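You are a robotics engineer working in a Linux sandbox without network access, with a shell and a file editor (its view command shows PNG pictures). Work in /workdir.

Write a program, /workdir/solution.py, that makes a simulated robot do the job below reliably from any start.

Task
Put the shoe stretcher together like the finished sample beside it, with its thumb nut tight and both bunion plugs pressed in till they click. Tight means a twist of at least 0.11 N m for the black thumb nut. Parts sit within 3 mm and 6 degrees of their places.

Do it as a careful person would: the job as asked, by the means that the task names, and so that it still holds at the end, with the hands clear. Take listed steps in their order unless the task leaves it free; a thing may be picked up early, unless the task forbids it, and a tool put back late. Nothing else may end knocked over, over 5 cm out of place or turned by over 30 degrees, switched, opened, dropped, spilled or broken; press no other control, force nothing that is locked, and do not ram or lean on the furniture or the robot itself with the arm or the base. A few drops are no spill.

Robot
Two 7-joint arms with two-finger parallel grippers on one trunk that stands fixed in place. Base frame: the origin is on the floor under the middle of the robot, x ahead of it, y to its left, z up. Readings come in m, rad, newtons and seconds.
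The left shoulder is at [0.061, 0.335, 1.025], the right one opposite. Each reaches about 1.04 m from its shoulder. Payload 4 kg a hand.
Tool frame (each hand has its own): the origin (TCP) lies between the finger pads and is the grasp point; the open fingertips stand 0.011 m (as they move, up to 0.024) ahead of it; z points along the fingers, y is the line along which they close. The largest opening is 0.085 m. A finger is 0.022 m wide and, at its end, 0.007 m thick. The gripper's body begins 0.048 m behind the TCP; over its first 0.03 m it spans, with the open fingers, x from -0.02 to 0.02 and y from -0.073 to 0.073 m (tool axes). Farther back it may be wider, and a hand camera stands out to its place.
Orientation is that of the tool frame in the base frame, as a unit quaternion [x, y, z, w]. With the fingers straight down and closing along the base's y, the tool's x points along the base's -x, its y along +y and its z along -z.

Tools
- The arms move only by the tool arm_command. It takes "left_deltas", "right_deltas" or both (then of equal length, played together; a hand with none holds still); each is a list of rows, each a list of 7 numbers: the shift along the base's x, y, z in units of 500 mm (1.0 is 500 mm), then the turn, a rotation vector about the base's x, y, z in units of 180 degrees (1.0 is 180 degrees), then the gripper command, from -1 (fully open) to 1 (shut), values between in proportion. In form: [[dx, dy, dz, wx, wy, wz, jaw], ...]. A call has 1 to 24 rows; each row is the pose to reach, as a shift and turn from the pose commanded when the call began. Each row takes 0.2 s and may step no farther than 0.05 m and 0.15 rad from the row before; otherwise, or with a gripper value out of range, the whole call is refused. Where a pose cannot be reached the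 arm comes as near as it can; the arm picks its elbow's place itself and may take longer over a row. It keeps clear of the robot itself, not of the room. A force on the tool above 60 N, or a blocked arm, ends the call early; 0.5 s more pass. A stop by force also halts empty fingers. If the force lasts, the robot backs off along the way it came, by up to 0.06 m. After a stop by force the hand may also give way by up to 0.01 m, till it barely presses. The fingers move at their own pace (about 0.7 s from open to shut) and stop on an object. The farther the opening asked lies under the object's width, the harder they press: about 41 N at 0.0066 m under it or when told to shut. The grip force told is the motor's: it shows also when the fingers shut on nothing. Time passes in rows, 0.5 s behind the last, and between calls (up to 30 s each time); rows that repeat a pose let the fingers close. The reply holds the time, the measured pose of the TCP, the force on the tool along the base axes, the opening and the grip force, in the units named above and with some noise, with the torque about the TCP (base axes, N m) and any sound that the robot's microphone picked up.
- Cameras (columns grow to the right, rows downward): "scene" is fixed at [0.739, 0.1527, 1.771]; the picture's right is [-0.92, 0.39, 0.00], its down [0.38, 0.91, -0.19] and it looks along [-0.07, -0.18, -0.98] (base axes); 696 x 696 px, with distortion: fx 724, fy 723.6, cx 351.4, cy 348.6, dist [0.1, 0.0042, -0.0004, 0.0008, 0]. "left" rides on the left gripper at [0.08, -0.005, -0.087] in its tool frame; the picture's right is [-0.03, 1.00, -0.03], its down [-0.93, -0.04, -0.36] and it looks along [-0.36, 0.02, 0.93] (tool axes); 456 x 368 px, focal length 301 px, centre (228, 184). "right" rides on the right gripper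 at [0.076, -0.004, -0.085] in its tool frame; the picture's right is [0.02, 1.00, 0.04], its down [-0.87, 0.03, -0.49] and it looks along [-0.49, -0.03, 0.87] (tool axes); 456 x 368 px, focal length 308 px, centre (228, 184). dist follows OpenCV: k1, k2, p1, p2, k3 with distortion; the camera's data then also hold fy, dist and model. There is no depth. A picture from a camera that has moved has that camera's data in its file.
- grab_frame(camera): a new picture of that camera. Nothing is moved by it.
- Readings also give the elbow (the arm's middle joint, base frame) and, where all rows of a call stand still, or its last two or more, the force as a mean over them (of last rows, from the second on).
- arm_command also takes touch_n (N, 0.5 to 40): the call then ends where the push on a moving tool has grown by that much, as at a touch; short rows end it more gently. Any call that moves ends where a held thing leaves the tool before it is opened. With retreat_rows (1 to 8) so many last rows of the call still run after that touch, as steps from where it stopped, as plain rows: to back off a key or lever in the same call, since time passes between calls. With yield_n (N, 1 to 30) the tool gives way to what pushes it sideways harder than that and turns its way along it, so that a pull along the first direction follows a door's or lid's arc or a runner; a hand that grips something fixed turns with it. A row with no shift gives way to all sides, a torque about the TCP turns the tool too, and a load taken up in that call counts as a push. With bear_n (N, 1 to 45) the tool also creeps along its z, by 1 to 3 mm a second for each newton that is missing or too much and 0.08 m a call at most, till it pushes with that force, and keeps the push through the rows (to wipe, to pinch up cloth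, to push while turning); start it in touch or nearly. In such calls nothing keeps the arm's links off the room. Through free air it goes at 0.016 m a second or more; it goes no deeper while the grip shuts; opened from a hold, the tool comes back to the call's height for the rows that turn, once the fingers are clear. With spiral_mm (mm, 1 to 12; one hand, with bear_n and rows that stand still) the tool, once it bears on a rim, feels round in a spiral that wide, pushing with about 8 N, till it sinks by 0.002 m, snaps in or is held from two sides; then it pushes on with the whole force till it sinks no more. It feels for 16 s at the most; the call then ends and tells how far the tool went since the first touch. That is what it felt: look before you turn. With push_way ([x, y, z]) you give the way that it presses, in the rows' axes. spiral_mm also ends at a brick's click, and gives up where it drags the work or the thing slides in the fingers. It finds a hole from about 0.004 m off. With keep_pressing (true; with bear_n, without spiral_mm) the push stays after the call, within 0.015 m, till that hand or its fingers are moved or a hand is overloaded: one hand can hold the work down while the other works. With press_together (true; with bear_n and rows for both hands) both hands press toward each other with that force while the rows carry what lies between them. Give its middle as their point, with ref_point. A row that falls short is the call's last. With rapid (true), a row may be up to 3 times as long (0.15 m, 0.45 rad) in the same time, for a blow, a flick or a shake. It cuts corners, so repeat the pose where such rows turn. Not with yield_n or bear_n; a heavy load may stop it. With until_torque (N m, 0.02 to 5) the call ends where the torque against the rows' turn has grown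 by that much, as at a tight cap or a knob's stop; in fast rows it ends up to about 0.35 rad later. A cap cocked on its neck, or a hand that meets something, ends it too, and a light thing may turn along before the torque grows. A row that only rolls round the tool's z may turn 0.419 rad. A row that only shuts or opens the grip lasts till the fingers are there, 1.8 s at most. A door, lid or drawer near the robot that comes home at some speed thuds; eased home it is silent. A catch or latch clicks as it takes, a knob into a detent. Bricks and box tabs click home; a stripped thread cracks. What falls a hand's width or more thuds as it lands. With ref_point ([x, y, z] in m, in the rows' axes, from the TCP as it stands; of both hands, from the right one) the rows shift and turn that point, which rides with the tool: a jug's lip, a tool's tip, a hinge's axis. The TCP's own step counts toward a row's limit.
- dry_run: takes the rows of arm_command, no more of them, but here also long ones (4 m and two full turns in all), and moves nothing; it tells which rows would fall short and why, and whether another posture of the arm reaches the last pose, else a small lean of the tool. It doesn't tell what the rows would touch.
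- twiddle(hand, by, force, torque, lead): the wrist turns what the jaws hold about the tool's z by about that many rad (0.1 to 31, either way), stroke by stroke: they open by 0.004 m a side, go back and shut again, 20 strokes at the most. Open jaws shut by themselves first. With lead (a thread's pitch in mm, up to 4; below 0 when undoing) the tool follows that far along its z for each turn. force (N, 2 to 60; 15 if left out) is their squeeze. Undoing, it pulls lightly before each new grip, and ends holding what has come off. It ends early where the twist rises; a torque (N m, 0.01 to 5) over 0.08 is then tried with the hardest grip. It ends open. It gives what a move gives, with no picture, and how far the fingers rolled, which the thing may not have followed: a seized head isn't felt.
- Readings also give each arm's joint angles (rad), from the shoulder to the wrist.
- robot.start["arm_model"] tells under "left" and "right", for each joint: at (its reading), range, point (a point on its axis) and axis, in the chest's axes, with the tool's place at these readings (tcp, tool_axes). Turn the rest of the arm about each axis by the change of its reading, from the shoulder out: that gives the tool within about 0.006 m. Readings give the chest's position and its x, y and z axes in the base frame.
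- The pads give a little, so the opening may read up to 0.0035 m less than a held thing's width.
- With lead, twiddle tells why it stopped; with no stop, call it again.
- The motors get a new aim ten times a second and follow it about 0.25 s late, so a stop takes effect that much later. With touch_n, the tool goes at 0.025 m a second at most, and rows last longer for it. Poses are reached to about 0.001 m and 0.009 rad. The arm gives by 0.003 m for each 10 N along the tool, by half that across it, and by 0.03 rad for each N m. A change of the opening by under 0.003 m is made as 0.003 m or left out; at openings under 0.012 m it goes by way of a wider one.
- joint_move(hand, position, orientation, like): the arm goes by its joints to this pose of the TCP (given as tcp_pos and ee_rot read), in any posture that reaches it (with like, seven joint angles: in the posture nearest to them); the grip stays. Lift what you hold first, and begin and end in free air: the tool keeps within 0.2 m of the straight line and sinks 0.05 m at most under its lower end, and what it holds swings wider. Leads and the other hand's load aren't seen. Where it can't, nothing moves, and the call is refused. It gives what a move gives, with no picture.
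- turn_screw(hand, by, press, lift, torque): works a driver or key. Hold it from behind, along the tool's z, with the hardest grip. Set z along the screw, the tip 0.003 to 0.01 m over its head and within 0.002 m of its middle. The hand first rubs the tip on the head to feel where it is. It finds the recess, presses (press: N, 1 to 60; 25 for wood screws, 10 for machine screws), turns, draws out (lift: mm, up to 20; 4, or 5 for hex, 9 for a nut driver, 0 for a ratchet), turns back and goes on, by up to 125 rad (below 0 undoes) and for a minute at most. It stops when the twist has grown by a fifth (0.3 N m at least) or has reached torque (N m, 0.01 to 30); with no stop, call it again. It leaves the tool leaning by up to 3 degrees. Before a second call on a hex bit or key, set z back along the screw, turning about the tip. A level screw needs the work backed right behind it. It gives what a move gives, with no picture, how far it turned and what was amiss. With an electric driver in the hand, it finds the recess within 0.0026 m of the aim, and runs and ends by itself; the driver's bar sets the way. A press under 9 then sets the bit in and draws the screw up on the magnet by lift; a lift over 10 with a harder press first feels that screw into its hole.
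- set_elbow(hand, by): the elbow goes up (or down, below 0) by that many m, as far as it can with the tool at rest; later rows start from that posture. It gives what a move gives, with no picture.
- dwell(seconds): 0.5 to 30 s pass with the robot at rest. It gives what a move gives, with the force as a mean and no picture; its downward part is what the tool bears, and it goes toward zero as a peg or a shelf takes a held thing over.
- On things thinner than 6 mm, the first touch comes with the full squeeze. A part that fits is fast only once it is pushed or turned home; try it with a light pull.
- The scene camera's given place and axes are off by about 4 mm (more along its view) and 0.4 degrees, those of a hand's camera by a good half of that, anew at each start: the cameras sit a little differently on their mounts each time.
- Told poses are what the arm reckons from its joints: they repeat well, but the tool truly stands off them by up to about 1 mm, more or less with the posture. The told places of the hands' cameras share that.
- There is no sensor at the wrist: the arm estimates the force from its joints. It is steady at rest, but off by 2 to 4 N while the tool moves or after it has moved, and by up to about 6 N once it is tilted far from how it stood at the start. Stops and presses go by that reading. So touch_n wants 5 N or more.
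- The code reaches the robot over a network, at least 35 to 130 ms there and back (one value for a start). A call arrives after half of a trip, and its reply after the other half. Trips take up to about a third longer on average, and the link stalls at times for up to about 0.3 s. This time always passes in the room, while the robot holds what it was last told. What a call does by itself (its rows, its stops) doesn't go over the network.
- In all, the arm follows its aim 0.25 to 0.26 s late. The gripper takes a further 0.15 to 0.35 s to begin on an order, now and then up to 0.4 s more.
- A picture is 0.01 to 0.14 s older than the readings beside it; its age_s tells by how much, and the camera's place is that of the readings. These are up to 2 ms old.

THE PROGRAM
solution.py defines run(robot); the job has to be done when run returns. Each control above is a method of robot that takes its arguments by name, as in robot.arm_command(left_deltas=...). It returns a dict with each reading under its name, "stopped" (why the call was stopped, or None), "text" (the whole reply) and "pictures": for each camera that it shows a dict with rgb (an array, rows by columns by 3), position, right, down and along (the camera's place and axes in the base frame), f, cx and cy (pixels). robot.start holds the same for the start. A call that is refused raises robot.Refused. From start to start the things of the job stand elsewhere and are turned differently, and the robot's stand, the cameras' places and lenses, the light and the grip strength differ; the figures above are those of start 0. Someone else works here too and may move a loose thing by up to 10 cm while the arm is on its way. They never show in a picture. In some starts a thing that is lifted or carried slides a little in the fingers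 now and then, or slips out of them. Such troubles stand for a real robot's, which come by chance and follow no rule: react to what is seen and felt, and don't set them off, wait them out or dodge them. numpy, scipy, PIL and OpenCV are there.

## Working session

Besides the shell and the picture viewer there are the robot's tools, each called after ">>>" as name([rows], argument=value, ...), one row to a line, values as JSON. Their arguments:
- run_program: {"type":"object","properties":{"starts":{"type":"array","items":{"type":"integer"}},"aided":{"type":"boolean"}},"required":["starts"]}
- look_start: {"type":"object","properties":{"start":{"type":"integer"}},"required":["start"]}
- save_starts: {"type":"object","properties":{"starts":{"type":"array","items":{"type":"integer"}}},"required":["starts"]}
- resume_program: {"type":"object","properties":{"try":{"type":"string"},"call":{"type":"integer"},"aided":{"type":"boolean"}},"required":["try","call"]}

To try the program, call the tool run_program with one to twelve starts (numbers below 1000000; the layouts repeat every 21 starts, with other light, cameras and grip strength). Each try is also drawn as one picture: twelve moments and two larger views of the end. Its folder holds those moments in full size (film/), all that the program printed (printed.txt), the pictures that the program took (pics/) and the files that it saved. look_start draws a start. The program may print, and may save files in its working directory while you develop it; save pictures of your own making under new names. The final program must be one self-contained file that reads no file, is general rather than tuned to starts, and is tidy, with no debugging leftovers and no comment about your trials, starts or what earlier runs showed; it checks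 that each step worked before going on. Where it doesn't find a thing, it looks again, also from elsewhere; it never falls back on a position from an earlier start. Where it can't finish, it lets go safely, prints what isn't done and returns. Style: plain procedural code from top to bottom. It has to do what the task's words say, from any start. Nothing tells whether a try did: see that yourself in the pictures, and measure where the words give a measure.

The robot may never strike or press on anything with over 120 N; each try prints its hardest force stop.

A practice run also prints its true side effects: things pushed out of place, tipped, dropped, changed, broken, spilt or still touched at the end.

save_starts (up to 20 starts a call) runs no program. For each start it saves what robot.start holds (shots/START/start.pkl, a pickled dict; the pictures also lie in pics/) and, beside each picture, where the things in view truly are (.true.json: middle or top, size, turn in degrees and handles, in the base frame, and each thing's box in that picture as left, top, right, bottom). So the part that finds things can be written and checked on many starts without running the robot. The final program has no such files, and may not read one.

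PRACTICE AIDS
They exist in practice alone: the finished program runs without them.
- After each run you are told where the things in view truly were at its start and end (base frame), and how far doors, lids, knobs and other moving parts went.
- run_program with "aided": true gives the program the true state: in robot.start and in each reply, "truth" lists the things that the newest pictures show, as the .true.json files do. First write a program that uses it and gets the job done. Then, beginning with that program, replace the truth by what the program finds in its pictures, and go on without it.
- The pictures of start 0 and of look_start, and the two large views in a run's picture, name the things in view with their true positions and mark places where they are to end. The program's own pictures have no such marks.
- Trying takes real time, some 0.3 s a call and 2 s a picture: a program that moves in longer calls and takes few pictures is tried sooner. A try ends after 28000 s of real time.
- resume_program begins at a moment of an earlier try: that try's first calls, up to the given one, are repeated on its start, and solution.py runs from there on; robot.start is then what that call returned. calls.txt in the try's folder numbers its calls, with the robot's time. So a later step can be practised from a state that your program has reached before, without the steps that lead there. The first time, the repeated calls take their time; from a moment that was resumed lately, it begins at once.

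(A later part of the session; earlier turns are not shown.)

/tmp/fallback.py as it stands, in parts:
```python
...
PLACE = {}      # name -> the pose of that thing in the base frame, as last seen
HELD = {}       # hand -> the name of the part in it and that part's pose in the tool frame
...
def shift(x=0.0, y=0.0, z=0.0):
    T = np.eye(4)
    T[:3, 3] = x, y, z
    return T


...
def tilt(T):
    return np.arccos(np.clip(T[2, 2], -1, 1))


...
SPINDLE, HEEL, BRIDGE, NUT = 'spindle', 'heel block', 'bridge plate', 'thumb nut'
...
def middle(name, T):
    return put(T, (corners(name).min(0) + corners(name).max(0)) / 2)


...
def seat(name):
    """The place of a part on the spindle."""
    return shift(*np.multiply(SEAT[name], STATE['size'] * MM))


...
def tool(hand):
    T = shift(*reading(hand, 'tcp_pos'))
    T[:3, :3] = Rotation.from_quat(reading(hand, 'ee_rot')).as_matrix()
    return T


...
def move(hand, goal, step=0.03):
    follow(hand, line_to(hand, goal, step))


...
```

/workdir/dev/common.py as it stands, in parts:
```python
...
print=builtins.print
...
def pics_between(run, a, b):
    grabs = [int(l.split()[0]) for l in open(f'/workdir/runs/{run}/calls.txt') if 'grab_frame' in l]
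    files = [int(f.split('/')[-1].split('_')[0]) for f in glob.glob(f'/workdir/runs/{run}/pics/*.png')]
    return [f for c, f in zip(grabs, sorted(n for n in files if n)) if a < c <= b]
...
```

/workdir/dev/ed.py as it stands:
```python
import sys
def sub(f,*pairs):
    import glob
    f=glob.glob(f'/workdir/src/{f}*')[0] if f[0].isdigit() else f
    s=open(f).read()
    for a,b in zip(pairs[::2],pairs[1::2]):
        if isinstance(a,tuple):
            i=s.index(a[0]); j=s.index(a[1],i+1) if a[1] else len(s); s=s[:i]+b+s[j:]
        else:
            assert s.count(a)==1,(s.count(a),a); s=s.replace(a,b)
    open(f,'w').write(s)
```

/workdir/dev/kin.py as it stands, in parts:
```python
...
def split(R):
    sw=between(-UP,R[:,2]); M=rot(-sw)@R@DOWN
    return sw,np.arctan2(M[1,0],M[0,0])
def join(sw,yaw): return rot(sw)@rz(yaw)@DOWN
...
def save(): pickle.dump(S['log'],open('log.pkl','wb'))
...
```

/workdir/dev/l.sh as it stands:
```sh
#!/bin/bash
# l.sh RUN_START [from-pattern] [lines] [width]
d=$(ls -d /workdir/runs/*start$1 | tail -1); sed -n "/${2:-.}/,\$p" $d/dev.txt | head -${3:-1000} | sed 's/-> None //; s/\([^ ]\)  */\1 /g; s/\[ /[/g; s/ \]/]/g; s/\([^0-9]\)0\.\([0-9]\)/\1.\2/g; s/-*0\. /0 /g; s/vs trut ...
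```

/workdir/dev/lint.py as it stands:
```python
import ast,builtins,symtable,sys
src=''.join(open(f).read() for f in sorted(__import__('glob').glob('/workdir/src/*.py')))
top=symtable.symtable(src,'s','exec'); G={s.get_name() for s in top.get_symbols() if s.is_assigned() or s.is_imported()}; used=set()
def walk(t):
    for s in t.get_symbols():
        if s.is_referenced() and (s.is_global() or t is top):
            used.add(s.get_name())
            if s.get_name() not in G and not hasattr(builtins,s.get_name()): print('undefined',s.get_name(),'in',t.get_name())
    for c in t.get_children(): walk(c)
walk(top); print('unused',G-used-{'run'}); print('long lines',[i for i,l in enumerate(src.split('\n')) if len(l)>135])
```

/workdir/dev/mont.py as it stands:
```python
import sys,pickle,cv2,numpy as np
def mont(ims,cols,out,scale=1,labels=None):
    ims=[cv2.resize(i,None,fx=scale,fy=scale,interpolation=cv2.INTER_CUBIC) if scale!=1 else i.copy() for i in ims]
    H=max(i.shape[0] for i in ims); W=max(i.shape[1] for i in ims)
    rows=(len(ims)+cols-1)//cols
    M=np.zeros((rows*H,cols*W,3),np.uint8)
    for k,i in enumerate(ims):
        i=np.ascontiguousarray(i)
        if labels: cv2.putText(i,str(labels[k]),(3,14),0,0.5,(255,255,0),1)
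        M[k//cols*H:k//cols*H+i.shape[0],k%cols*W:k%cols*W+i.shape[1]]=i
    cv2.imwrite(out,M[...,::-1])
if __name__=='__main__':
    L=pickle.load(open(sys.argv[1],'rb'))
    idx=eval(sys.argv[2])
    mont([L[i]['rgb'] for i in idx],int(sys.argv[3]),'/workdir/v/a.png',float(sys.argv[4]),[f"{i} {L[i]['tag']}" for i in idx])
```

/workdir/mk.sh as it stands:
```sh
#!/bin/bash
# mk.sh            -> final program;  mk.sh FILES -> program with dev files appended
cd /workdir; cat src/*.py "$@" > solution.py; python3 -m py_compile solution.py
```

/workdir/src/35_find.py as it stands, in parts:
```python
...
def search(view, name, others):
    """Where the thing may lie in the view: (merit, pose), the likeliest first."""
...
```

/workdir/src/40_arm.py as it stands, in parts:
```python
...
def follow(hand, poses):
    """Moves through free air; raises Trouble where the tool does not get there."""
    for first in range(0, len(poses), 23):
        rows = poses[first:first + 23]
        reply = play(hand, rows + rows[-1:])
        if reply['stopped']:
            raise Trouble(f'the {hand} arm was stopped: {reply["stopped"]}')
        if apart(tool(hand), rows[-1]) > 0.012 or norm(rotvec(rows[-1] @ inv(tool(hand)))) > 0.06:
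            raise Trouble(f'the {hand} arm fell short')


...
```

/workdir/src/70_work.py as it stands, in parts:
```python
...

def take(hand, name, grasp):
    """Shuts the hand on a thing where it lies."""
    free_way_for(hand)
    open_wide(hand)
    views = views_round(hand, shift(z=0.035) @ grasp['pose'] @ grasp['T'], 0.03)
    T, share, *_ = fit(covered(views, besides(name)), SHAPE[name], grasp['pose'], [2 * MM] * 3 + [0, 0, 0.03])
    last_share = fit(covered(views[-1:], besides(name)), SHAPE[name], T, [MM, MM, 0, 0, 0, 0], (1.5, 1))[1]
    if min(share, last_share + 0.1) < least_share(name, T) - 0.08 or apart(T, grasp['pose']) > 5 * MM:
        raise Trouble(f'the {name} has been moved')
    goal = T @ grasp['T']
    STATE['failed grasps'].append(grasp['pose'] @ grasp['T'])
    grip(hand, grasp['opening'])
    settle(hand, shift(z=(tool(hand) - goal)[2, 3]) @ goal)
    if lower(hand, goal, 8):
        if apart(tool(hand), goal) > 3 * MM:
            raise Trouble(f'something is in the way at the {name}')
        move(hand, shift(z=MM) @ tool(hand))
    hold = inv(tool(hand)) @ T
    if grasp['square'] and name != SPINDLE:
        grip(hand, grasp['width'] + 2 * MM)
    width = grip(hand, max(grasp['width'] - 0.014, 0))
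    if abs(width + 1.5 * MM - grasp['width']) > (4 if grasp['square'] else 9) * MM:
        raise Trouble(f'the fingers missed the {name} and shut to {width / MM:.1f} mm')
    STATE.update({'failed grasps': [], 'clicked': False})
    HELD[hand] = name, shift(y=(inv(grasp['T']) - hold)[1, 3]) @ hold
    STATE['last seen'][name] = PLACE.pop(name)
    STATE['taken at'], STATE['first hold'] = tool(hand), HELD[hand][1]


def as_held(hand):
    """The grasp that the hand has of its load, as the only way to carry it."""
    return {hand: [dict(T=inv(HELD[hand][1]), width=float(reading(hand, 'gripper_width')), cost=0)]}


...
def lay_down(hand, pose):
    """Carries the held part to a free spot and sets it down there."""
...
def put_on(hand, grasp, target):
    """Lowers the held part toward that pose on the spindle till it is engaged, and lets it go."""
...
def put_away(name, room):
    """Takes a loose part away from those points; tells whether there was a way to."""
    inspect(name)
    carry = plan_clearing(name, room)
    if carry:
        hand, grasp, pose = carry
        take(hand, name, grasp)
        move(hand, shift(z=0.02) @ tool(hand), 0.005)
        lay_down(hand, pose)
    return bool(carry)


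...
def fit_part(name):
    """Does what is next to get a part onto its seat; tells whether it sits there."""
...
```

```bash
cd /workdir; dev/l.sh 900071 . 200 230 | grep -v "note_missing() -> .$\|inspect\|fit_part ->" | awk '/measure/{m=$0;next} {if(m){print m;m=""};print}' | cut -c1-200 | head -90
```

```text
 measure(spindle) -> ([690.2 -244.8 737.8] r[0 0 -83.6], .4723, 1) share .47 moved [0 -.7 -0.] r[0 0 -.8] o003
fit_part(heel) #10 t=1708.4
 off_seat(heel) #10 t=1708.4
  sight_spindle(heel) share .42 moved [1.5 .4 2.5] r[0 0 .8] o004
  measure(heel) -> ([668.8 -116.1 737.] r[0 0 -77.3], .1493, 1) share .28 moved [-.1 -3.1 -.4] r[-2.2 -.1 1.] o005
 off_seat -> RAISED share .15 moved [2.4 -.5 .8] r[-1.5 .5 -1.4] o006
check of the heel: the heel is not on the spindle
clear_hands() #20 t=1735.3
fit_part(heel) #22 t=1754.3
 note_missing() -> . +heel [660 -120.]
  measure(heel) -> ([634.9 -124.4 762.6] r[-74.2 60.5 -59.2], .7347, 1) share .73 moved [0 0 -0.] r[14.3 0 -.1] o013
 plan_stopover(heel, [0 0 0.] r[0 90 0.], [634.9 -124.4 762.6] r[-74.2 60.5 -59.2]) -> (right, G<[-3. -12.9 29.2] r[-84.7 35.8 -35.8] c3.0 o70>, [591.5 -221.3 760.4] r[-125.1 4.7 125.1])
 take(right, heel, G<[-3. -12.9 29.2] r[-84.7 35.8 -35.8] c3.0 o70>) #41 t=1779.0
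  lower 8N -> False left [-.2 .2 -.3] dF [1.7 .3 .1] #53
 take share .88 moved [-.6 1.2 -.6] r[0 -.1 -0.] o014
 lay_down(right, [591.5 -221.3 760.4] r[-125.1 4.7 125.1]) #57 t=1836.0
  FOLLOW right at [573.1 -201.1 790.8] r[111.5 89.5 -38.2] [.63 1.71 .29] goal [563.3 -206.5 780.8] r[105.6 98.4 -42.8] [.62 1.7 .42] [.26 1.267 -.789 1.094 1.189 1.785 .257]
 lay_down -> RAISED
check of the heel: the robot refused arm_command: row 1 steps farther than a row can; nothing moved
clear_hands() #59 t=1842.5
 plan_stopover(heel, [633.6 -124.1 761.5] r[-74.3 60.4 -59.1], [633.6 -124.1 761.5] r[-74.3 60.4 -59.1]) -> (right, G<[-3.2 -12.6 29.2] r[-84.8 35.8 -36.1] c.0 o0>, [591.4 -215.8 762.6] r[-65.9 -75.2 
 lay_down(right, [591.4 -215.8 762.6] r[-65.9 -75.2 76.]) #59 t=1842.5
  FOLLOW right at [563.5 -215.2 799.3] r[-125.2 -124.7 4.2] [.54 1.06 .85] goal [562.9 -223. 794.2] r[-92. -107.1 -38.5] [.55 .93 1.99] [-.34 1.159 -1.18 1.464 1.03 1.3 .618]
 lay_down -> RAISED
clearing the right hand: the heel has slipped out of the right hand
fit_part(heel) #61 t=1850.2
 forget_moved() -spindle
 note_missing() -> . +spindle [637. -86.] +heel [568. -196.]
  measure(heel) -> ([548.5 -179.5 762.6] r[82.7 42. 39.7], .9195, 1) share .92 moved [0 0 -0.] r[-14.3 0 -0.] o021
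 plan_stopover(heel, [548.5 -179.5 762.6] r[82.7 42. 39.7], [548.5 -179.5 762.6] r[82.7 42. 39.7]) -> (right, G<[-.4 14.7 25.8] r[89.7 1.1 1.1] c5.2 o70>, [595.5 -220.8 762.7] r[90.1 -8.3 -10.5])
 take(right, heel, G<[-.4 14.7 25.8] r[89.7 1.1 1.1] c5.2 o70>) #81 t=1879.4
  lower 8N -> False left [-.4 0 .4] dF [.3 1.2 .4] #96
 take share .91 moved [-1.5 -.2 -.7] r[0 .1 -0.] o022
 lay_down(right, [595.5 -220.8 762.7] r[90.1 -8.3 -10.5]) #99 t=1933.5
  lower 6N -> True left [-.1 .2 4.3] dF [-.7 -.7 2.1] #102
fit_part(heel) #105 t=1944.1
 forget_moved() -sample -spindle
 note_missing() -> . +sample [848. 103.] +spindle [723. -231.]
  measure(heel) -> ([597.2 -221.3 762.3] r[89.5 -7.4 -11.], .8464, 1) share .85 moved [0 0 -0.] r[-14.3 0 -0.] o027
 take(right, heel, G<[0 3.4 56.3] r[109.5 109.5 -30.9] c2.7 o68>) #128 t=1979.5
  lower 8N -> False left [0 -.5 -0.] dF [1. .6 1.8] #145
 take share .92 moved [-1.1 -1.3 .4] r[0 .4 0.] o028
 put_on(right, G<[0 3.4 56.3] r[109.5 109.5 -30.9] c2.7 o68>, [-128.9 0 -0.] r[0 0 0.]) #149 t=2010.0
  check_hold(right) share .97 moved [-.3 -3.9 -.5] r[-5.2 .1 -1.1] o029
  check_hold(right) share .12 moved [.4 -16.9 4.5] r[-24.8 -1.2 -2.2] o030
  sight_spindle(heel) -> RAISED share .15 moved [-.5 1. -1.5] r[0 0 0.] o031
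 put_on -> RAISED
check of the heel: the spindle has been moved
clear_hands() #161 t=2021.8
 plan_stopover(heel, [0 0 0.] r[0 0 0.], [594.2 -226.9 741.] r[59.7 -2.3 -14.5]) -> (right, G<[.5 -5.2 56.3] r[123.2 130 -1.5] c.0 o0>, [590.9 -220.9 735.6] r[0 0 -64.3])
 lay_down(right, [590.9 -220.9 735.6] r[0 0 -64.3]) #161 t=2021.8
  lower 6N -> True left [-.2 .1 17.3] dF [8.2 5.3 -17.2] #163
  check_hold(right) share .34 moved [-.7 10.3 5.1] r[19.9 .8 2.3] o032
 lay_down -> RAISED
clearing the right hand: something is in the way under the heel
 lower 6N -> True left [-.3 -.3 70.2] dF [-.4 -.3 .8] #166
fit_part(heel) #170 t=2041.2
 forget_moved() -heel
 note_missing() -> . +spindle [717. -224.] +heel [557. -234.]
  measure(heel) -> ([584.2 -225.6 761.1] r[74.2 -55.5 -41.3], .9383, 1) share .94 moved [0 0 -0.] r[-14.3 0 -0.] o039
 plan_stopover(heel, [0 0 0.] r[90 0 0.], [584.2 -225.6 761.1] r[74.2 -55.5 -41.3]) -> (right, G<[11.4 12.9 29.2] r[-42.4 -100.3 100.3] c2.0 o70>, [614.7 -273. 762.4] r[67.2 -72.4 -72.4])
 take(right, heel, G<[11.4 12.9 29.2] r[-42.4 -100.3 100.3] c2.0 o70>) #190 t=2068.1
  lower 8N -> False left [-.8 .3 -.4] dF [.5 .3 1.8] #206
 take share .80 moved [-.3 -1.3 .7] r[0 -.2 -0.] o040
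 lay_down(right, [614.7 -273. 762.4] r[67.2 -72.4 -72.4]) #210 t=2123.4
  lower 6N -> False left [.3 -.7 1.9] dF [-.5 -1.2 4.1] #213
fit_part(heel) #215 t=2132.6
  measure(heel) -> ([612.2 -274.4 762.5] r[68.6 -72.1 -74.5], .9483, 1) share .95 moved [-2.5 -.1 .2] r[0 0 -0.] o045
 plan_stopover(heel, [0 0 0.] r[0 90 0.], [612.2 -274.4 762.5] r[68.6 -72.1 -74.5]) -> (left, G<[-3. 12.9 29.2] r[84.7 35.8 35.8] c2.1 o70>, [647.7 -150.5 760.4] r[-66.1 71.2 66.1])
 take(left, heel, G<[-3. 12.9 29.2] r[84.7 35.8 35.8] c2.1 o70>) #237 t=2163.7
  lower 8N -> False left [-.1 -.1 0.] dF [-1. 1.1 1.7] #257
 take share .89 moved [-.1 -1.5 .8] r[0 -.3 0.] o046
 lay_down(left, [647.7 -150.5 760.4] r[-66.1 71.2 66.1]) #261 t=2201.0
  lower 6N -> True left [.8 -.2 3.5] dF [-1. 1.2 1.9] #264
fit_part(heel) #267 t=2214.0
  measure(heel) -> ([648.3 -147.9 760.8] r[-66.6 70.8 65.8], .8078, 1) share .81 moved [0 -2.5 .2] r[0 0 -0.] o052
 take(left, heel, G<[-2.7 0 41.9] r[165.8 0 70.1] c1.9 o72>) #288 t=2243.9
  lower 8N -> False left [-.4 -.5 .2] dF [-.8 .4 1.4] #308
 take share .87 moved [.3 0 -.8] r[0 0 0.] o053
 put_on(left, G<[-2.7 0 41.9] r[165.8 0 70.1] c1.9 o72>, [-128.9 0 0.] r[0 0 -0.]) #312 t=2289.5
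  check_hold(left) share .97 moved [.2 -.1 -.5] r[-.1 .1 .5] o054
  check_hold(left) share .96 moved [.1 .1 -.1] r[0 -.1 .1] o055
  sight_spindle(heel) share .59 moved [1. 2.4 -1.6] r[0 0 0.] o056
   miss [1.7 .1 12.1]
  lower 10N -> False left [0 -.3 .3] dF [-.5 -.4 2.2] #325
  check_hold(left) share .97 moved [.1 0 -0.] r[.1 -.1 0.] o057
  sight_spindle(heel) share .64 moved [.2 -.1 0.] r[0 0 .4] o058
   miss [.1 .9 34.3]
  lower 7N -> True left [.6 -.1 2.6] dF [.8 1.7 3.7] #332
  check_hold(left) share .97 moved [0 .1 0.] r[.1 -.1 0.] o059
```

```bash
cd /workdir && cat > /tmp/e1.py <<'P'
exec(open('dev/ed.py').read())
sub('40','for first in range(0, len(poses), 23):','for first in range(0, max(len(poses) - 1, 1), 22):')
sub('70','''def as_held(hand):''','''def lift(hand):
    """Lifts the part that was just taken. A heel that has tipped over on the rod is first drawn off along its slot."""
    name, hold = HELD[hand]
    T = tool(hand) @ hold
    if name == HEEL and tilt(T) > 0.2 and norm(middle(HEEL, T) - middle(HEEL, PLACE[SPINDLE] @ seat(HEEL))) < 0.03:
        move(hand, shift(*0.028 * T[:2, 2], 0.028 * max(T[2, 2], 0.04)) @ tool(hand), 0.005)
    move(hand, shift(z=0.02) @ tool(hand), 0.005)


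def as_held(hand):''',
'''        take(hand, name, grasp)
        move(hand, shift(z=0.02) @ tool(hand), 0.005)
''','''        take(hand, name, grasp)
        lift(hand)
''',
'''        move(hand, shift(z=0.02) @ tool(hand), 0.005)
        lay_down(hand, poses[0])''','''        lift(hand)
        lay_down(hand, poses[0])''',
'''    take(hand, name, grasp)
    move(hand, shift(z=0.02) @ tool(hand), 0.005)
    if direct:''','''    take(hand, name, grasp)
    lift(hand)
    if direct:''')
P
python3 /tmp/e1.py && ./mk.sh && python3 dev/lint.py && ./mk.sh dev/hook.py dev/trace.py && python3 -c "import solution"; grep -n "follow(" src/*.py
```

```text
unused set()
long lines []
src/40_arm.py:84:def follow(hand, poses):
src/40_arm.py:96:    follow(hand, line_to(hand, goal, step))
src/50_plan.py:84:    follow(hand, path[1:])
```

>>> run_program(starts=[900001,900027,900028,900071,760001,760002,760003,760004,760005,760006,760007,760008])

```text
start 900001: the program ran to its end; ended at 2123 s after 1135 calls; force stops 0; side effects: st nut on the floor; picture: runs/056_start900001/film.png
truly, at the start (base frame, m): stretcher spindle middle [0.678, -0.087, 0.757], turned -87.0 degrees; long toe block middle [0.767, -0.145, 0.745], turned -86.0 degrees; short toe block middle [0.886, -0.146, 0.745], turned 52.0 degrees; brass bridge plate middle [0.66, 0.272, 0.729], turned -26.0 degrees; heel block middle [0.685, 0.35, 0.75], turned 117.0 degrees; black thumb nut middle [0.614, 0.236, 0.72], turned 45.0 degrees; white bunion plug middle [0.627, 0.114, 0.724], turned 175.0 degrees; white bunion plug middle [0.728, 0.075, 0.733], turned -44.0 degrees; stretcher work board middle [0.81, 0.152, 0.724], turned -83.0 degrees; finished sample stretcher middle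 [0.908, 0.359, 0.758], turned -83.0 degrees
truly, at the end (base frame, m): stretcher spindle middle [0.691, -0.094, 0.757], turned -80.0 degrees; long toe block middle [0.735, -0.201, 0.749], turned -80.0 degrees; short toe block middle [0.686, -0.205, 0.749], turned -80.0 degrees; brass bridge plate middle [0.703, -0.155, 0.774], turned -79.0 degrees; heel block middle [0.681, -0.033, 0.75], turned -80.0 degrees; white bunion plug middle [0.627, 0.114, 0.724], turned 175.0 degrees; white bunion plug middle [0.735, 0.075, 0.733], turned -6.0 degrees
truly, parts that move: white left trainer tongue turns from 0 (shut) to 150 (open) degrees: 133.1 at the start, 133.1 to 133.1 on the way, 133.1 at the end; dish soap flip lid turns from 0 (shut) to 150 (open) degrees: 125.5 at the start, 125.5 to 125.5 on the way, 125.5 at the end; water sprayer trigger turns from 0 (shut) to 24 (open) degrees: -0 at the start, -0 to -0 on the way, -0 at the end
thumb nut: the thumb nut is not on the spindle
thumb nut: the thumb nut is not where it seemed to be
thumb nut: the thumb nut is not where it seemed to be
thumb nut: the thumb nut is not where it seemed to be
thumb nut: the thumb nut is not where it seemed to be
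thumb nut: the left arm fell short
thumb nut: the left arm fell short
thumb nut: the left arm fell short
thumb nut: the left arm fell short
thumb nut: the left arm fell short
thumb nut: the left arm fell short
thumb nut: the left arm fell short
thumb nut: the left arm fell short
thumb nut: the left arm fell short
thumb nut: the left arm fell short
thumb nut: the left arm fell short
Not done: thumb nut, tightening, first plug, second plug, check of the heel
END calls 1135 clock 2123.3 real 2428

start 900027: the program ran to its end; ended at 1435 s after 742 calls; force stops 0; side effects: none; picture: runs/056_start900027/film.png
truly, at the start (base frame, m): stretcher spindle middle [0.731, -0.046, 0.761], turned -97.0 degrees; long toe block middle [0.752, -0.35, 0.748], turned 42.0 degrees; short toe block middle [0.624, -0.3, 0.748], turned -69.0 degrees; brass bridge plate middle [0.62, 0.111, 0.732], turned 12.0 degrees; heel block middle [0.688, 0.219, 0.753], turned -180.0 degrees; black thumb nut middle [0.635, -0.073, 0.734], turned -48.0 degrees; white bunion plug middle [0.532, -0.074, 0.724], turned 78.0 degrees; white bunion plug middle [0.546, -0.183, 0.735], turned 41.0 degrees; stretcher work board middle [0.721, -0.043, 0.727], turned -93.0 degrees
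truly, at the end (base frame, m): stretcher spindle middle [0.733, -0.048, 0.761], turned -96.0 degrees; long toe block middle [0.744, -0.166, 0.752], turned -96.0 degrees; short toe block middle [0.695, -0.156, 0.752], turned -96.0 degrees; brass bridge plate middle [0.726, -0.111, 0.777], turned -97.0 degrees; heel block middle [0.739, 0.015, 0.753], turned -96.0 degrees; black thumb nut middle [0.725, -0.112, 0.788], turned 5.0 degrees; white bunion plug middle [0.696, -0.167, 0.763], turned -108.0 degrees; white bunion plug middle [0.741, -0.172, 0.764], turned -152.0 degrees
truly, parts that move: white left trainer tongue turns from 0 (shut) to 150 (open) degrees: 110.9 at the start, 110.9 to 110.9 on the way, 110.9 at the end
short toe block: the short toe block has been moved
The shoe stretcher is put together.
END calls 742 clock 1434.9 real 2043

start 900028: the program ran to its end; ended at 1637 s after 840 calls; force stops 0; side effects: none; picture: runs/056_start900028/film.png
truly, at the start (base frame, m): stretcher spindle middle [0.699, 0.021, 0.754], turned -85.0 degrees; long toe block middle [0.654, -0.255, 0.742], turned -165.0 degrees; short toe block middle [0.777, -0.234, 0.742], turned -63.0 degrees; brass bridge plate middle [0.563, 0.169, 0.727], turned 177.0 degrees; heel block middle [0.525, 0.111, 0.747], turned 122.0 degrees; black thumb nut middle [0.542, -0.032, 0.729], turned 46.0 degrees; white bunion plug middle [0.609, -0.02, 0.73], turned 35.0 degrees; white bunion plug middle [0.508, -0.071, 0.719], turned 17.0 degrees; stretcher work board middle [0.687, 0.022, 0.722], turned -86.0 degrees; finished sample stretcher middle [0.795, 0.221, 0.756], turned -86.0 degrees
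truly, at the end (base frame, m): stretcher spindle middle [0.677, -0.089, 0.754], turned -91.0 degrees; long toe block middle [0.699, -0.201, 0.746], turned -91.0 degrees; short toe block middle [0.651, -0.196, 0.746], turned -91.0 degrees; brass bridge plate middle [0.675, -0.15, 0.77], turned 89.0 degrees; heel block middle [0.677, -0.027, 0.747], turned -91.0 degrees; black thumb nut middle [0.676, -0.151, 0.781], turned 150.0 degrees; white bunion plug middle [0.697, -0.208, 0.757], turned -131.0 degrees; white bunion plug middle [0.653, -0.207, 0.757], turned 145.0 degrees
truly, parts that move: white left trainer tongue turns from 0 (shut) to 150 (open) degrees: 130.7 at the start, 130.7 to 130.7 on the way, 130.7 at the end
thumb nut: the thumb nut has been moved
The shoe stretcher is put together.
END calls 840 clock 1637.2 real 2332

start 900071: the program ran to its end; ended at 1462 s after 801 calls; force stops 0; side effects: none; picture: runs/056_start900071/film.png
truly, at the start (base frame, m): stretcher spindle middle [0.713, -0.03, 0.769], turned -78.0 degrees; long toe block middle [0.742, -0.344, 0.757], turned -155.0 degrees; short toe block middle [0.608, -0.314, 0.757], turned 105.0 degrees; brass bridge plate middle [0.604, 0.127, 0.74], turned -161.0 degrees; heel block middle [0.719, 0.192, 0.762], turned 166.0 degrees; black thumb nut middle [0.541, -0.008, 0.743], turned 149.0 degrees; white bunion plug middle [0.617, -0.065, 0.744], turned 135.0 degrees; white bunion plug middle [0.533, -0.216, 0.744], turned -28.0 degrees
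truly, at the end (base frame, m): stretcher spindle middle [0.678, -0.091, 0.769], turned -88.0 degrees; long toe block middle [0.708, -0.206, 0.761], turned -88.0 degrees; short toe block middle [0.657, -0.203, 0.761], turned -88.0 degrees; brass bridge plate middle [0.681, -0.155, 0.786], turned 92.0 degrees; heel block middle [0.676, -0.026, 0.762], turned -88.0 degrees; black thumb nut middle [0.681, -0.155, 0.797], turned -80.0 degrees; white bunion plug middle [0.706, -0.213, 0.772], turned -160.0 degrees; white bunion plug middle [0.66, -0.215, 0.771], turned -126.0 degrees
truly, parts that move: white left trainer tongue turns from 0 (shut) to 150 (open) degrees: 132.3 at the start, 132.3 to 132.3 on the way, 132.3 at the end
long toe block: the long toe block has slipped out of the right hand
The shoe stretcher is put together.
END calls 800 clock 1461.8 real 2164

start 760001: the program ran to its end; ended at 1344 s after 741 calls; force stops 0; side effects: none; picture: runs/056_start760001/film.png
truly, at the start (base frame, m): stretcher spindle middle [0.713, -0.03, 0.769], turned -78.0 degrees; long toe block middle [0.742, -0.344, 0.757], turned -155.0 degrees; short toe block middle [0.608, -0.314, 0.757], turned 105.0 degrees; brass bridge plate middle [0.604, 0.127, 0.74], turned -161.0 degrees; heel block middle [0.719, 0.192, 0.762], turned 166.0 degrees; black thumb nut middle [0.541, -0.008, 0.743], turned 149.0 degrees; white bunion plug middle [0.617, -0.065, 0.744], turned 135.0 degrees; white bunion plug middle [0.533, -0.216, 0.744], turned -28.0 degrees; stretcher work board middle [0.71, -0.036, 0.735], turned -94.0 degrees
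truly, at the end (base frame, m): stretcher spindle middle [0.674, -0.089, 0.769], turned -88.0 degrees; long toe block middle [0.785, -0.201, 0.745], turned -98.0 degrees; short toe block middle [0.608, -0.314, 0.757], turned 105.0 degrees; brass bridge plate middle [0.604, 0.127, 0.74], turned -161.0 degrees; heel block middle [0.719, 0.192, 0.762], turned 166.0 degrees; black thumb nut middle [0.541, -0.008, 0.743], turned 149.0 degrees; white bunion plug middle [0.61, -0.068, 0.744], turned -159.0 degrees; white bunion plug middle [0.539, -0.213, 0.744], turned 27.0 degrees
truly, parts that move: white left trainer tongue turns from 0 (shut) to 150 (open) degrees: 132.3 at the start, 132.3 to 132.3 on the way, 132.3 at the end
long toe block: the long toe block has slipped out of the right hand
long toe block: the long toe block is not where it seemed to be
long toe block: the long toe block is not where it seemed to be
long toe block: the long toe block is not where it seemed to be
long toe block: the long toe block is not where it seemed to be
long toe block: the long toe block is not where it seemed to be
long toe block: the long toe block is not where it seemed to be
long toe block: the long toe block is not where it seemed to be
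long toe block: the long toe block is not where it seemed to be
long toe block: the long toe block is not where it seemed to be
long toe block: the long toe block is not where it seemed to be
long toe block: the long toe block is not where it seemed to be
long toe block: the long toe block is not where it seemed to be
long toe block: the long toe block is not where it seemed to be
long toe block: the long toe block is not where it seemed to be
Not done: long toe block, short toe block, heel block, bridge plate, thumb nut, tightening, first plug, second
END calls 740 clock 1344.1 real 1635

start 760002: the program ran to its end; ended at 1439 s after 753 calls; force stops 0; side effects: none; picture: runs/056_start760002/film.png
truly, at the start (base frame, m): stretcher spindle middle [0.668, -0.046, 0.76], turned -93.0 degrees; long toe block middle [0.581, -0.292, 0.748], turned -104.0 degrees; short toe block middle [0.696, -0.297, 0.748], turned 85.0 degrees; brass bridge plate middle [0.537, 0.145, 0.732], turned -30.0 degrees; heel block middle [0.629, 0.269, 0.752], turned -27.0 degrees; black thumb nut middle [0.593, 0.015, 0.734], turned -89.0 degrees; white bunion plug middle [0.473, -0.056, 0.724], turned 55.0 degrees; white bunion plug middle [0.488, -0.17, 0.735], turned -169.0 degrees; stretcher work board middle [0.66, -0.003, 0.727], turned -94.0 degrees; finished sample stretcher middle [0.793, 0.181, 0.761], turned -94.0 degrees
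truly, at the end (base frame, m): stretcher spindle middle [0.671, -0.047, 0.76], turned -92.0 degrees; long toe block middle [0.691, -0.16, 0.751], turned -92.0 degrees; short toe block middle [0.642, -0.153, 0.751], turned -92.0 degrees; brass bridge plate middle [0.669, -0.109, 0.776], turned -93.0 degrees; heel block middle [0.673, 0.014, 0.752], turned -92.0 degrees; black thumb nut middle [0.668, -0.109, 0.787], turned 85.0 degrees; white bunion plug middle [0.644, -0.165, 0.762], turned -179.0 degrees; white bunion plug middle [0.688, -0.166, 0.762], turned 175.0 degrees
truly, parts that move: white left trainer tongue turns from 0 (shut) to 150 (open) degrees: 136.9 at the start, 136.9 to 136.9 on the way, 136.9 at the end
heel block: the heel block is not where it seemed to be
The shoe stretcher is put together.
END calls 753 clock 1438.9 real 2121

start 760003: the program ran to its end; ended at 2230 s after 1160 calls; force stops 0; side effects: none; picture: runs/056_start760003/film.png
truly, at the start (base frame, m): stretcher spindle middle [0.684, 0.067, 0.764], turned -98.0 degrees; long toe block middle [0.652, -0.172, 0.752], turned 91.0 degrees; short toe block middle [0.751, -0.179, 0.752], turned 45.0 degrees; brass bridge plate middle [0.57, 0.198, 0.737], turned 179.0 degrees; heel block middle [0.586, 0.401, 0.757], turned 94.0 degrees; black thumb nut middle [0.529, 0.113, 0.739], turned -75.0 degrees; white bunion plug middle [0.6, 0.044, 0.74], turned -79.0 degrees; white bunion plug middle [0.552, -0.019, 0.74], turned 139.0 degrees; finished sample stretcher middle [0.798, 0.28, 0.765], turned -86.0 degrees; stretcher work board middle [0.693, 0.083, 0.732], turned -86.0 degrees
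truly, at the end (base frame, m): stretcher spindle middle [0.683, 0.069, 0.764], turned -100.0 degrees; long toe block middle [0.688, -0.044, 0.756], turned -100.0 degrees; short toe block middle [0.641, -0.031, 0.756], turned -100.0 degrees; brass bridge plate middle [0.673, 0.009, 0.78], turned -100.0 degrees; heel block middle [0.693, 0.128, 0.757], turned -100.0 degrees; black thumb nut middle [0.673, 0.009, 0.791], turned 150.0 degrees; white bunion plug middle [0.642, -0.043, 0.767], turned -141.0 degrees; white bunion plug middle [0.935, -0.283, 0.729], turned 14.0 degrees
truly, parts that move: white left trainer tongue turns from 0 (shut) to 150 (open) degrees: 108.6 at the start, 108.6 to 108.6 on the way, 108.6 at the end
short toe block: the short toe block has slipped out of the right hand
first plug: the first plug has been moved
first plug: the first plug is not on the spindle
first plug: the first plug cannot be taken where it lies
first plug: the first plug cannot be taken where it lies
first plug: the first plug cannot be taken where it lies
first plug: the first plug cannot be taken where it lies
first plug: the first plug cannot be taken where it lies
first plug: the first plug cannot be taken where it lies
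first plug: the first plug cannot be taken where it lies
first plug: the first plug cannot be taken where it lies
first plug: the first plug cannot be taken where it lies
first plug: the first plug cannot be taken where it lies
first plug: the first plug cannot be taken where it lies
first plug: the first plug cannot be taken where it lies
first plug: the first plug cannot be taken where it lies
first plug: the first plug cannot be taken where it lies
Not done: first plug
END calls 1159 clock 2229.5 real 2875

start 760004: the program ran to its end; ended at 1481 s after 802 calls; force stops 0; side effects: none; picture: runs/056_start760004/film.png
truly, at the start (base frame, m): stretcher spindle middle [0.678, 0.003, 0.756], turned -92.0 degrees; long toe block middle [0.76, -0.278, 0.744], turned -53.0 degrees; short toe block middle [0.648, -0.242, 0.744], turned 134.0 degrees; brass bridge plate middle [0.552, 0.156, 0.728], turned 168.0 degrees; heel block middle [0.594, 0.046, 0.749], turned -16.0 degrees; black thumb nut middle [0.518, -0.001, 0.73], turned 4.0 degrees; white bunion plug middle [0.547, -0.076, 0.731], turned 90.0 degrees; white bunion plug middle [0.552, -0.113, 0.731], turned -96.0 degrees; stretcher work board middle [0.684, 0.021, 0.723], turned -86.0 degrees; finished sample stretcher middle [0.79, 0.223, 0.757], turned -86.0 degrees
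truly, at the end (base frame, m): stretcher spindle middle [0.679, 0.003, 0.756], turned -92.0 degrees; long toe block middle [0.701, -0.111, 0.748], turned -92.0 degrees; short toe block middle [0.651, -0.105, 0.748], turned -92.0 degrees; brass bridge plate middle [0.677, -0.06, 0.772], turned 88.0 degrees; heel block middle [0.681, 0.065, 0.749], turned -92.0 degrees; black thumb nut middle [0.677, -0.06, 0.783], turned 140.0 degrees; white bunion plug middle [0.698, -0.118, 0.759], turned -148.0 degrees; white bunion plug middle [0.654, -0.117, 0.758], turned 140.0 degrees
truly, parts that move: white left trainer tongue turns from 0 (shut) to 150 (open) degrees: 108.6 at the start, 108.6 to 108.6 on the way, 108.6 at the end
bridge plate: the bridge plate has slipped out of the right hand
The shoe stretcher is put together.
END calls 801 clock 1481.3 real 2112

start 760005: the program ran to its end; ended at 1278 s after 712 calls; force stops 0; side effects: none; picture: runs/056_start760005/film.png
truly, at the start (base frame, m): stretcher spindle middle [0.672, 0.043, 0.772], turned -96.0 degrees; long toe block middle [0.684, -0.265, 0.761], turned 148.0 degrees; short toe block middle [0.569, -0.243, 0.761], turned 45.0 degrees; brass bridge plate middle [0.586, 0.136, 0.745], turned -36.0 degrees; heel block middle [0.672, 0.295, 0.765], turned 164.0 degrees; black thumb nut middle [0.516, 0.027, 0.748], turned 94.0 degrees; white bunion plug middle [0.522, -0.132, 0.749], turned 72.0 degrees; white bunion plug middle [0.635, -0.163, 0.749], turned -73.0 degrees; stretcher work board middle [0.67, 0.014, 0.74], turned -94.0 degrees
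truly, at the end (base frame, m): stretcher spindle middle [0.674, 0.042, 0.772], turned -96.0 degrees; long toe block middle [0.685, -0.07, 0.765], turned -96.0 degrees; short toe block middle [0.638, -0.06, 0.765], turned -97.0 degrees; brass bridge plate middle [0.667, -0.019, 0.788], turned -96.0 degrees; heel block middle [0.68, 0.103, 0.765], turned -97.0 degrees; black thumb nut middle [0.667, -0.018, 0.799], turned -107.0 degrees; white bunion plug middle [0.639, -0.072, 0.776], turned -137.0 degrees; white bunion plug middle [0.682, -0.077, 0.776], turned -152.0 degrees
truly, parts that move: white left trainer tongue turns from 0 (shut) to 150 (open) degrees: 130.6 at the start, 130.6 to 130.6 on the way, 130.6 at the end
The shoe stretcher is put together.
END calls 712 clock 1278.0 real 1863

start 760006: the program ran to its end; ended at 1511 s after 828 calls; force stops 0; side effects: none; picture: runs/056_start760006/film.png
truly, at the start (base frame, m): stretcher spindle middle [0.689, 0.086, 0.762], turned -75.0 degrees; long toe block middle [0.651, -0.169, 0.751], turned -13.0 degrees; short toe block middle [0.772, -0.161, 0.751], turned 71.0 degrees; brass bridge plate middle [0.558, 0.209, 0.735], turned -155.0 degrees; heel block middle [0.619, 0.294, 0.755], turned 11.0 degrees; black thumb nut middle [0.515, 0.165, 0.738], turned -144.0 degrees; white bunion plug middle [0.499, 0.064, 0.727], turned 30.0 degrees; white bunion plug middle [0.611, -0.033, 0.739], turned -145.0 degrees; stretcher work board middle [0.673, 0.113, 0.73], turned -84.0 degrees; finished sample stretcher middle [0.771, 0.311, 0.763], turned -84.0 degrees
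truly, at the end (base frame, m): stretcher spindle middle [0.595, 0.234, 0.762], turned -70.0 degrees; long toe block middle [0.654, 0.139, 0.754], turned -70.0 degrees; short toe block middle [0.608, 0.128, 0.754], turned -70.0 degrees; brass bridge plate middle [0.616, 0.178, 0.778], turned 110.0 degrees; heel block middle [0.574, 0.29, 0.755], turned -70.0 degrees; black thumb nut middle [0.615, 0.178, 0.789], turned -68.0 degrees; white bunion plug middle [0.614, 0.118, 0.765], turned -94.0 degrees; white bunion plug middle [0.654, 0.133, 0.765], turned -138.0 degrees
truly, parts that move: white left trainer tongue turns from 0 (shut) to 150 (open) degrees: 143.5 at the start, 143.5 to 143.5 on the way, 143.5 at the end
long toe block: the spindle has been moved
The shoe stretcher is put together.
END calls 828 clock 1510.9 real 2200

start 760007: the program ran to its end; ended at 1331 s after 725 calls; force stops 0; side effects: none; picture: runs/056_start760007/film.png
truly, at the start (base frame, m): stretcher spindle middle [0.685, -0.043, 0.756], turned -106.0 degrees; long toe block middle [0.593, -0.273, 0.744], turned 124.0 degrees; short toe block middle [0.732, -0.291, 0.744], turned -88.0 degrees; brass bridge plate middle [0.56, 0.11, 0.728], turned -24.0 degrees; heel block middle [0.64, 0.237, 0.749], turned -20.0 degrees; black thumb nut middle [0.492, 0.112, 0.719], turned -175.0 degrees; white bunion plug middle [0.576, -0.031, 0.732], turned 66.0 degrees; white bunion plug middle [0.511, -0.175, 0.732], turned -157.0 degrees; finished sample stretcher middle [0.806, 0.165, 0.758], turned -94.0 degrees; stretcher work board middle [0.672, -0.022, 0.723], turned -94.0 degrees
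truly, at the end (base frame, m): stretcher spindle middle [0.657, -0.102, 0.756], turned -95.0 degrees; long toe block middle [0.672, -0.218, 0.748], turned -95.0 degrees; short toe block middle [0.623, -0.209, 0.748], turned -95.0 degrees; brass bridge plate middle [0.652, -0.164, 0.773], turned -95.0 degrees; heel block middle [0.662, -0.039, 0.749], turned -95.0 degrees; black thumb nut middle [0.652, -0.164, 0.784], turned 154.0 degrees; white bunion plug middle [0.624, -0.22, 0.759], turned -152.0 degrees; white bunion plug middle [0.669, -0.224, 0.759], turned -147.0 degrees
truly, parts that move: white left trainer tongue turns from 0 (shut) to 150 (open) degrees: 101.8 at the start, 101.8 to 101.8 on the way, 101.8 at the end
The shoe stretcher is put together.
END calls 725 clock 1331.4 real 1972

start 760008: the program ran to its end; ended at 1471 s after 762 calls; force stops 0; side effects: none; picture: runs/056_start760008/film.png
truly, at the start (base frame, m): stretcher spindle middle [0.684, -0.015, 0.765], turned -99.0 degrees; long toe block middle [0.618, -0.277, 0.753], turned 62.0 degrees; short toe block middle [0.746, -0.253, 0.753], turned -24.0 degrees; brass bridge plate middle [0.548, 0.14, 0.737], turned -179.0 degrees; heel block middle [0.59, 0.282, 0.758], turned -131.0 degrees; black thumb nut middle [0.508, 0.007, 0.739], turned -124.0 degrees; white bunion plug middle [0.615, -0.111, 0.74], turned -131.0 degrees; white bunion plug middle [0.521, -0.191, 0.74], turned 56.0 degrees; stretcher work board middle [0.675, 0.012, 0.732], turned -86.0 degrees; finished sample stretcher middle [0.785, 0.217, 0.766], turned -86.0 degrees
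truly, at the end (base frame, m): stretcher spindle middle [0.687, -0.013, 0.765], turned -99.0 degrees; long toe block middle [0.694, -0.131, 0.757], turned -99.0 degrees; short toe block middle [0.646, -0.118, 0.757], turned -99.0 degrees; brass bridge plate middle [0.677, -0.075, 0.782], turned 81.0 degrees; heel block middle [0.696, 0.048, 0.758], turned -99.0 degrees; black thumb nut middle [0.677, -0.076, 0.793], turned 100.0 degrees; white bunion plug middle [0.646, -0.13, 0.768], turned -65.0 degrees; white bunion plug middle [0.691, -0.137, 0.768], turned -43.0 degrees
truly, parts that move: white left trainer tongue turns from 0 (shut) to 150 (open) degrees: 139.3 at the start, 139.3 to 139.3 on the way, 139.3 at the end
short toe block: the short toe block has been moved
The shoe stretcher is put together.
END calls 762 clock 1471.0 real 2133
```

```bash
cd /workdir; dev/l.sh 900001 "take(.*thumb nut" 44 200 | grep -v "note_missing() -> .$\|inspect\|fit_part ->" | awk '/measure/{m=$0;next} {if(m){print m;m=""};print}' | cut -c1-170; echo ======; dev/l.sh 760003 "first plug has been moved" 50 200 | grep -v "note_missing() -> .$\|inspect\|fit_part ->" | awk '/measure/{m=$0;next} {if(m){print m;m=""};print}' | cut -c1-170
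```

```text
 take(right, thumb nut, G<[-9.6 0 24.6] r[0 134.2 0.] c1.3 o43>) #435 t=723.1
  lower 8N -> False left [.7 -.4 -.3] dF [.4 -.9 1.5] #453
 take share .62 moved [-.9 -.2 1.] r[0 0 -.1] o074
 put_on(right, G<[-9.6 0 24.6] r[0 134.2 0.] c1.3 o43>, [0 0 51.6] r[0 0 45.]) #457 t=762.1
  check_hold(right) share .94 moved [-.6 0 -.7] r[0 -.2 -0.] o075
  check_hold(right) share .65 moved [.5 0 .7] r[0 .5 -0.] o076
  sight_spindle(thumb nut) share .68 moved [-3.1 2.3 .3] r[0 0 .1] o077
   miss [.8 -.4 11.]
  lower 10N -> False left [.4 -.1 1.] dF [1.1 -.7 -1.5] #473
  check_hold(right) share .65 moved [.4 0 .6] r[0 .4 0.] o078
  sight_spindle(thumb nut) share .64 moved [-.4 -.5 -0.] r[0 0 .2] o079
   miss [.5 .7 17.1]
  lower 7N -> True left [-.2 .5 13.2] dF [-.6 1. 1.] #480
  check_hold(right) share .61 moved [.4 0 .7] r[0 .5 0.] o080
  sight_spindle(thumb nut) share .65 moved [-.2 .3 -0.] r[0 0 0.] o081
   miss [-.2 -.2 10.3]
  check_hold(right) share .63 moved [.4 0 .7] r[0 .5 0.] o082
  sight_spindle(thumb nut) share .64 moved [.2 -.2 -0.] r[0 0 0.] o083
   miss [-.1 -.1 15.9]
  lower 12N -> True left [.7 0 13.3] dF [.2 -.6 .4] #490
  check_hold(right) share .66 moved [.5 0 .7] r[0 .5 0.] o084
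  sight_spindle(thumb nut) share .65 moved [-.2 -.4 -0.] r[0 0 .1] o085
   miss [.2 1.3 10.4]
  check_hold(right) share .67 moved [.4 0 .7] r[0 .4 0.] o086
  sight_spindle(thumb nut) share .63 moved [-.1 .1 -0.] r[0 0 0.] o087
   miss [-.3 1. 15.9]
  lower 12N -> True left [.4 1.1 13.1] dF [-2.1 .4 1.1] #500
  check_hold(right) share .64 moved [.5 0 .7] r[0 .5 0.] o088
  sight_spindle(thumb nut) share .63 moved [.1 .3 -0.] r[0 0 -0.] o089
   miss [1.4 -.3 10.3]
  check_hold(right) share .63 moved [.3 0 .6] r[0 .6 -0.] o090
  sight_spindle(thumb nut) share .62 moved [.2 .3 0.] r[0 0 -0.] o091
   miss [1.7 -.5 16.2]
  lower 12N -> True left [-.6 .9 13.2] dF [-.7 -1.4 .8] #510
  check_hold(right) share .63 moved [.4 0 .7] r[0 .5 0.] o092
  sight_spindle(thumb nut) share .64 moved [-.2 -.2 0.] r[0 0 .1] o093
   miss [-.1 .3 10.4]
  check_hold(right) share .64 moved [.4 0 .7] r[0 .5 0.] o094
  sight_spindle(thumb nut) share .62 moved [-.3 -.6 -0.] r[0 0 0.] o095
   miss [.2 .1 16.]
  lower 12N -> True left [.1 .5 13.] dF [-1.5 1.9 3.9] #517
  check_hold(right) share .61 moved [.5 -.1 .7] r[0 .5 0.] o096
  sight_spindle(thumb nut) share .62 moved [.1 .4 -0.] r[0 0 0.] o097
   miss [-.3 -.4 10.3]
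======
first plug: the first plug has been moved
clear_hands() #509 t=1021.6
fit_part(first plug) #511 t=1027.0
  measure(first plug) -> ([569. -70 740.8] r[-46.1 78.2 46.2], .8393, 1) share .84 moved [0 -.7 0.] r[-12.5 0 -1.2] o095
 take(right, first plug, G<[18.8 0 11.1] r[0 -109.5 -0.] c.4 o33>) #531 t=1052.7
  lower 8N -> False left [-.2 -.4 -0.] dF [-.6 -.4 .9] #549
 take share .81 moved [-.9 -.8 -.9] r[0 0 0.] o096
 put_on(right, G<[18.8 0 11.1] r[0 -109.5 -0.] c.4 o33>, [56. 21.5 29.4] r[0 0 0.]) #553 t=1091.0
  check_hold(right) share .78 moved [.1 -.1 -.2] r[0 0 0.] o097
  check_hold(right) share .72 moved [.1 .1 -.1] r[0 -.1 -0.] o098
  sight_spindle(first plug) share .66 moved [2.7 -3.6 -.9] r[0 0 -.3] o099
   miss [.1 .8 12.4]
  lower 10N -> False left [-.6 .5 .3] dF [.6 2. -.3] #569
  check_hold(right) share .85 moved [.1 .1 -.1] r[0 -.1 -0.] o100
  sight_spindle(first plug) share .91 moved [0 0 0.] r[0 0 -0.] o101
   miss [-.2 -.4 12.4]
  lower 12N -> True left [.5 -.4 20.] dF [.6 -.9 -.2] #576
  check_hold(right) share .86 moved [.1 .1 -.1] r[0 -.1 -0.] o102
  sight_spindle(first plug) share .93 moved [.1 0 0.] r[0 0 -0.] o103
   miss [.4 .6 8.2]
 off_seat(first plug) #580 t=1122.5
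  sight_spindle(first plug) share .78 moved [.3 .1 .6] r[0 0 -.2] o104
  measure(first plug) -> ([683.3 -46.2 773.2] r[40.6 49.1 -65.4], .2896, 1) share .29 moved [.1 .4 -1.1] r[5.2 -.3 .4] o105
 off_seat -> RAISED share .26 moved [-.6 1.1 -2.1] r[4.5 -.7 -.1] o106
first plug: the first plug is not on the spindle
clear_hands() #591 t=1139.6
fit_part(first plug) #593 t=1151.1
 note_missing() -> . +first plug [933. -284.]
```

```bash
cd /workdir && cat > /tmp/t1.py <<'P'
exec(open('/workdir/dev/common.py').read())
ims=[]
def crop(run,n,box):
    f=glob.glob(f'/workdir/runs/{run}/pics/{n:03d}_*.png')[0]; im=Image.open(f).convert('RGB').crop(box); return np.array(im.resize((560,560),Image.BICUBIC))
a=pics_between('056_start900001',473,483); b=pics_between('056_start760003',569,579); print(a,b)
ims=[crop('056_start900001',n,(150,130,310,290)) for n in a[-2:]]+[crop('056_start760003',n,(180,150,280,250)) for n in b[-2:]]
Image.fromarray(np.vstack([np.hstack(ims[:2]),np.hstack(ims[2:])])).save('v/a.png')
P
python3 /tmp/t1.py; python3 - <<'P'
import glob,re
rows=[]
for f in sorted(glob.glob('/workdir/runs/0[3-9]*/dev.txt')):
    cur=None;touched=False;seq=[]
    for l in open(f):
        s=l.strip()
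        if s.startswith(('fit_part(','tighten')): cur=s; seq=[]
        if cur and 'thumb' in cur:
            if s.startswith('put_on('): g=re.search(r'r\[(.*?)\]',s)[1].split()[1]
            if s.startswith('lower'): touched=s.startswith(('lower 12','lower 7'))
            elif s.startswith('miss') and touched:
                seq.append([float(x) for x in re.findall(r'-?\d+\.?\d*',s)][2]); touched=False
            elif (s.startswith('off_seat ->') or 'put_on -> RAISED' in s) and seq:
                v=re.findall(r'-?\d+\.?\d*',s)
                rows.append((round(180-abs(float(g))),seq,'X' if 'RAISED' in s else v[2]+'/'+str(round((float(v[3])**2+float(v[4])**2)**.5)))); seq=[]
print(' '.join(f'{a}:{b}>{c}'.replace(' ','') for a,b,c in sorted(rows)))
P
```

```text
[518, 526] [619, 626]
0:[5.0]>6.4/2 0:[5.2]>5.6/2 0:[5.3]>5./2 0:[5.3]>6.2/2 0:[5.4]>6.2/2 0:[5.8]>5.7/2 0:[5.9]>6.1/2 0:[6.0]>5.4/2 0:[6.0]>6.3/2 0:[6.0]>6.4/2 0:[6.1]>6.8/2 0:[6.2]>6.1/2 0:[6.3]>5.2/2 0:[6.3]>6.1/3 0:[6.4]>5.3/2 0:[6.4]>6.3/2 0:[6.5]>5.8/3 0:[6.5]>6.2/2 0:[6.5]>6.3/2 0:[6.6]>5.3/2 0:[6.7]>5.4/2 0:[6.7]>6.4/2 0:[6.8]>6.9/1 0:[6.9]>6.3/2 0:[6.9]>6.4/2 0:[7.6]>6.5/3 0:[7.6]>7.5/2 0:[8.2]>6.4/2 0:[8.2]>6.7/2 0:[9.3,10.0,4.7]>5.9/2 0:[9.8,5.0]>5.3/2 0:[10.0,9.9,9.8,9.9,10.0,8.1]>5.7/2 0:[10.2,6.3]>7./2 17:[4.2]>5.6/2 17:[4.7]>5.3/2 17:[4.8]>4.7/1 17:[5.0]>4.9/2 17:[5.1]>6.6/2 17:[5.2]>5./2 17:[5.3]>5.9/3 17:[5.4]>5.2/2 17:[5.4]>6.7/2 17:[5.5]>5.9/2 17:[5.6]>4.8/2 17:[5.7]>5.2/2 17:[5.8]>4.9/2 17:[5.8]>6./1 17:[5.9]>7.2/2 17:[6.1]>4.9/2 17:[6.1]>6.2/2 17:[6.1]>7./1 17:[6.3]>4.8/2 17:[6.3]>7.3/3 17:[6.4]>6.5/2 17:[6.5]>5.2/2 17:[6.6]>5.5/2 17:[6.6]>7./2 17:[6.8]>5.6/2 17:[6.9]>4.7/2 17:[6.9]>6.7/2 17:[7.0]>5.4/2 17:[7.0]>6.4/2 17:[7.0]>6.9/2 17:[7.3]>5./2 17:[7.3]>5.8/2 17:[7.4]>5.5/3 17:[7.7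]>6.7/2 17:[7.8]>5.8/2 17:[8.0]>5.4/2 17:[8.5]>5.6/2 17:[9.1,8.9]>4.7/2 17:[9.7,5.8]>6.7/2 17:[9.8,6.5]>6.9/2 46:[2.9]>5.5/2 46:[4.8]>6.3/2 46:[5.2]>5.3/2 46:[5.7]>5.5/2 46:[6.3]>5.6/2 46:[6.5]>6.2/2 46:[7.1]>5.1/2 46:[8.8]>5.6/2 46:[10.1,5.3]>5.4/2 46:[10.3,10.4,10.3,10.4,10.3,10.5,4.5,10.2]>X 46:[11.0,10.5,5.8]>5.5/2 46:[11.4,6.2]>5.8/3 46:[11.7,7.8]>5.4/2
```

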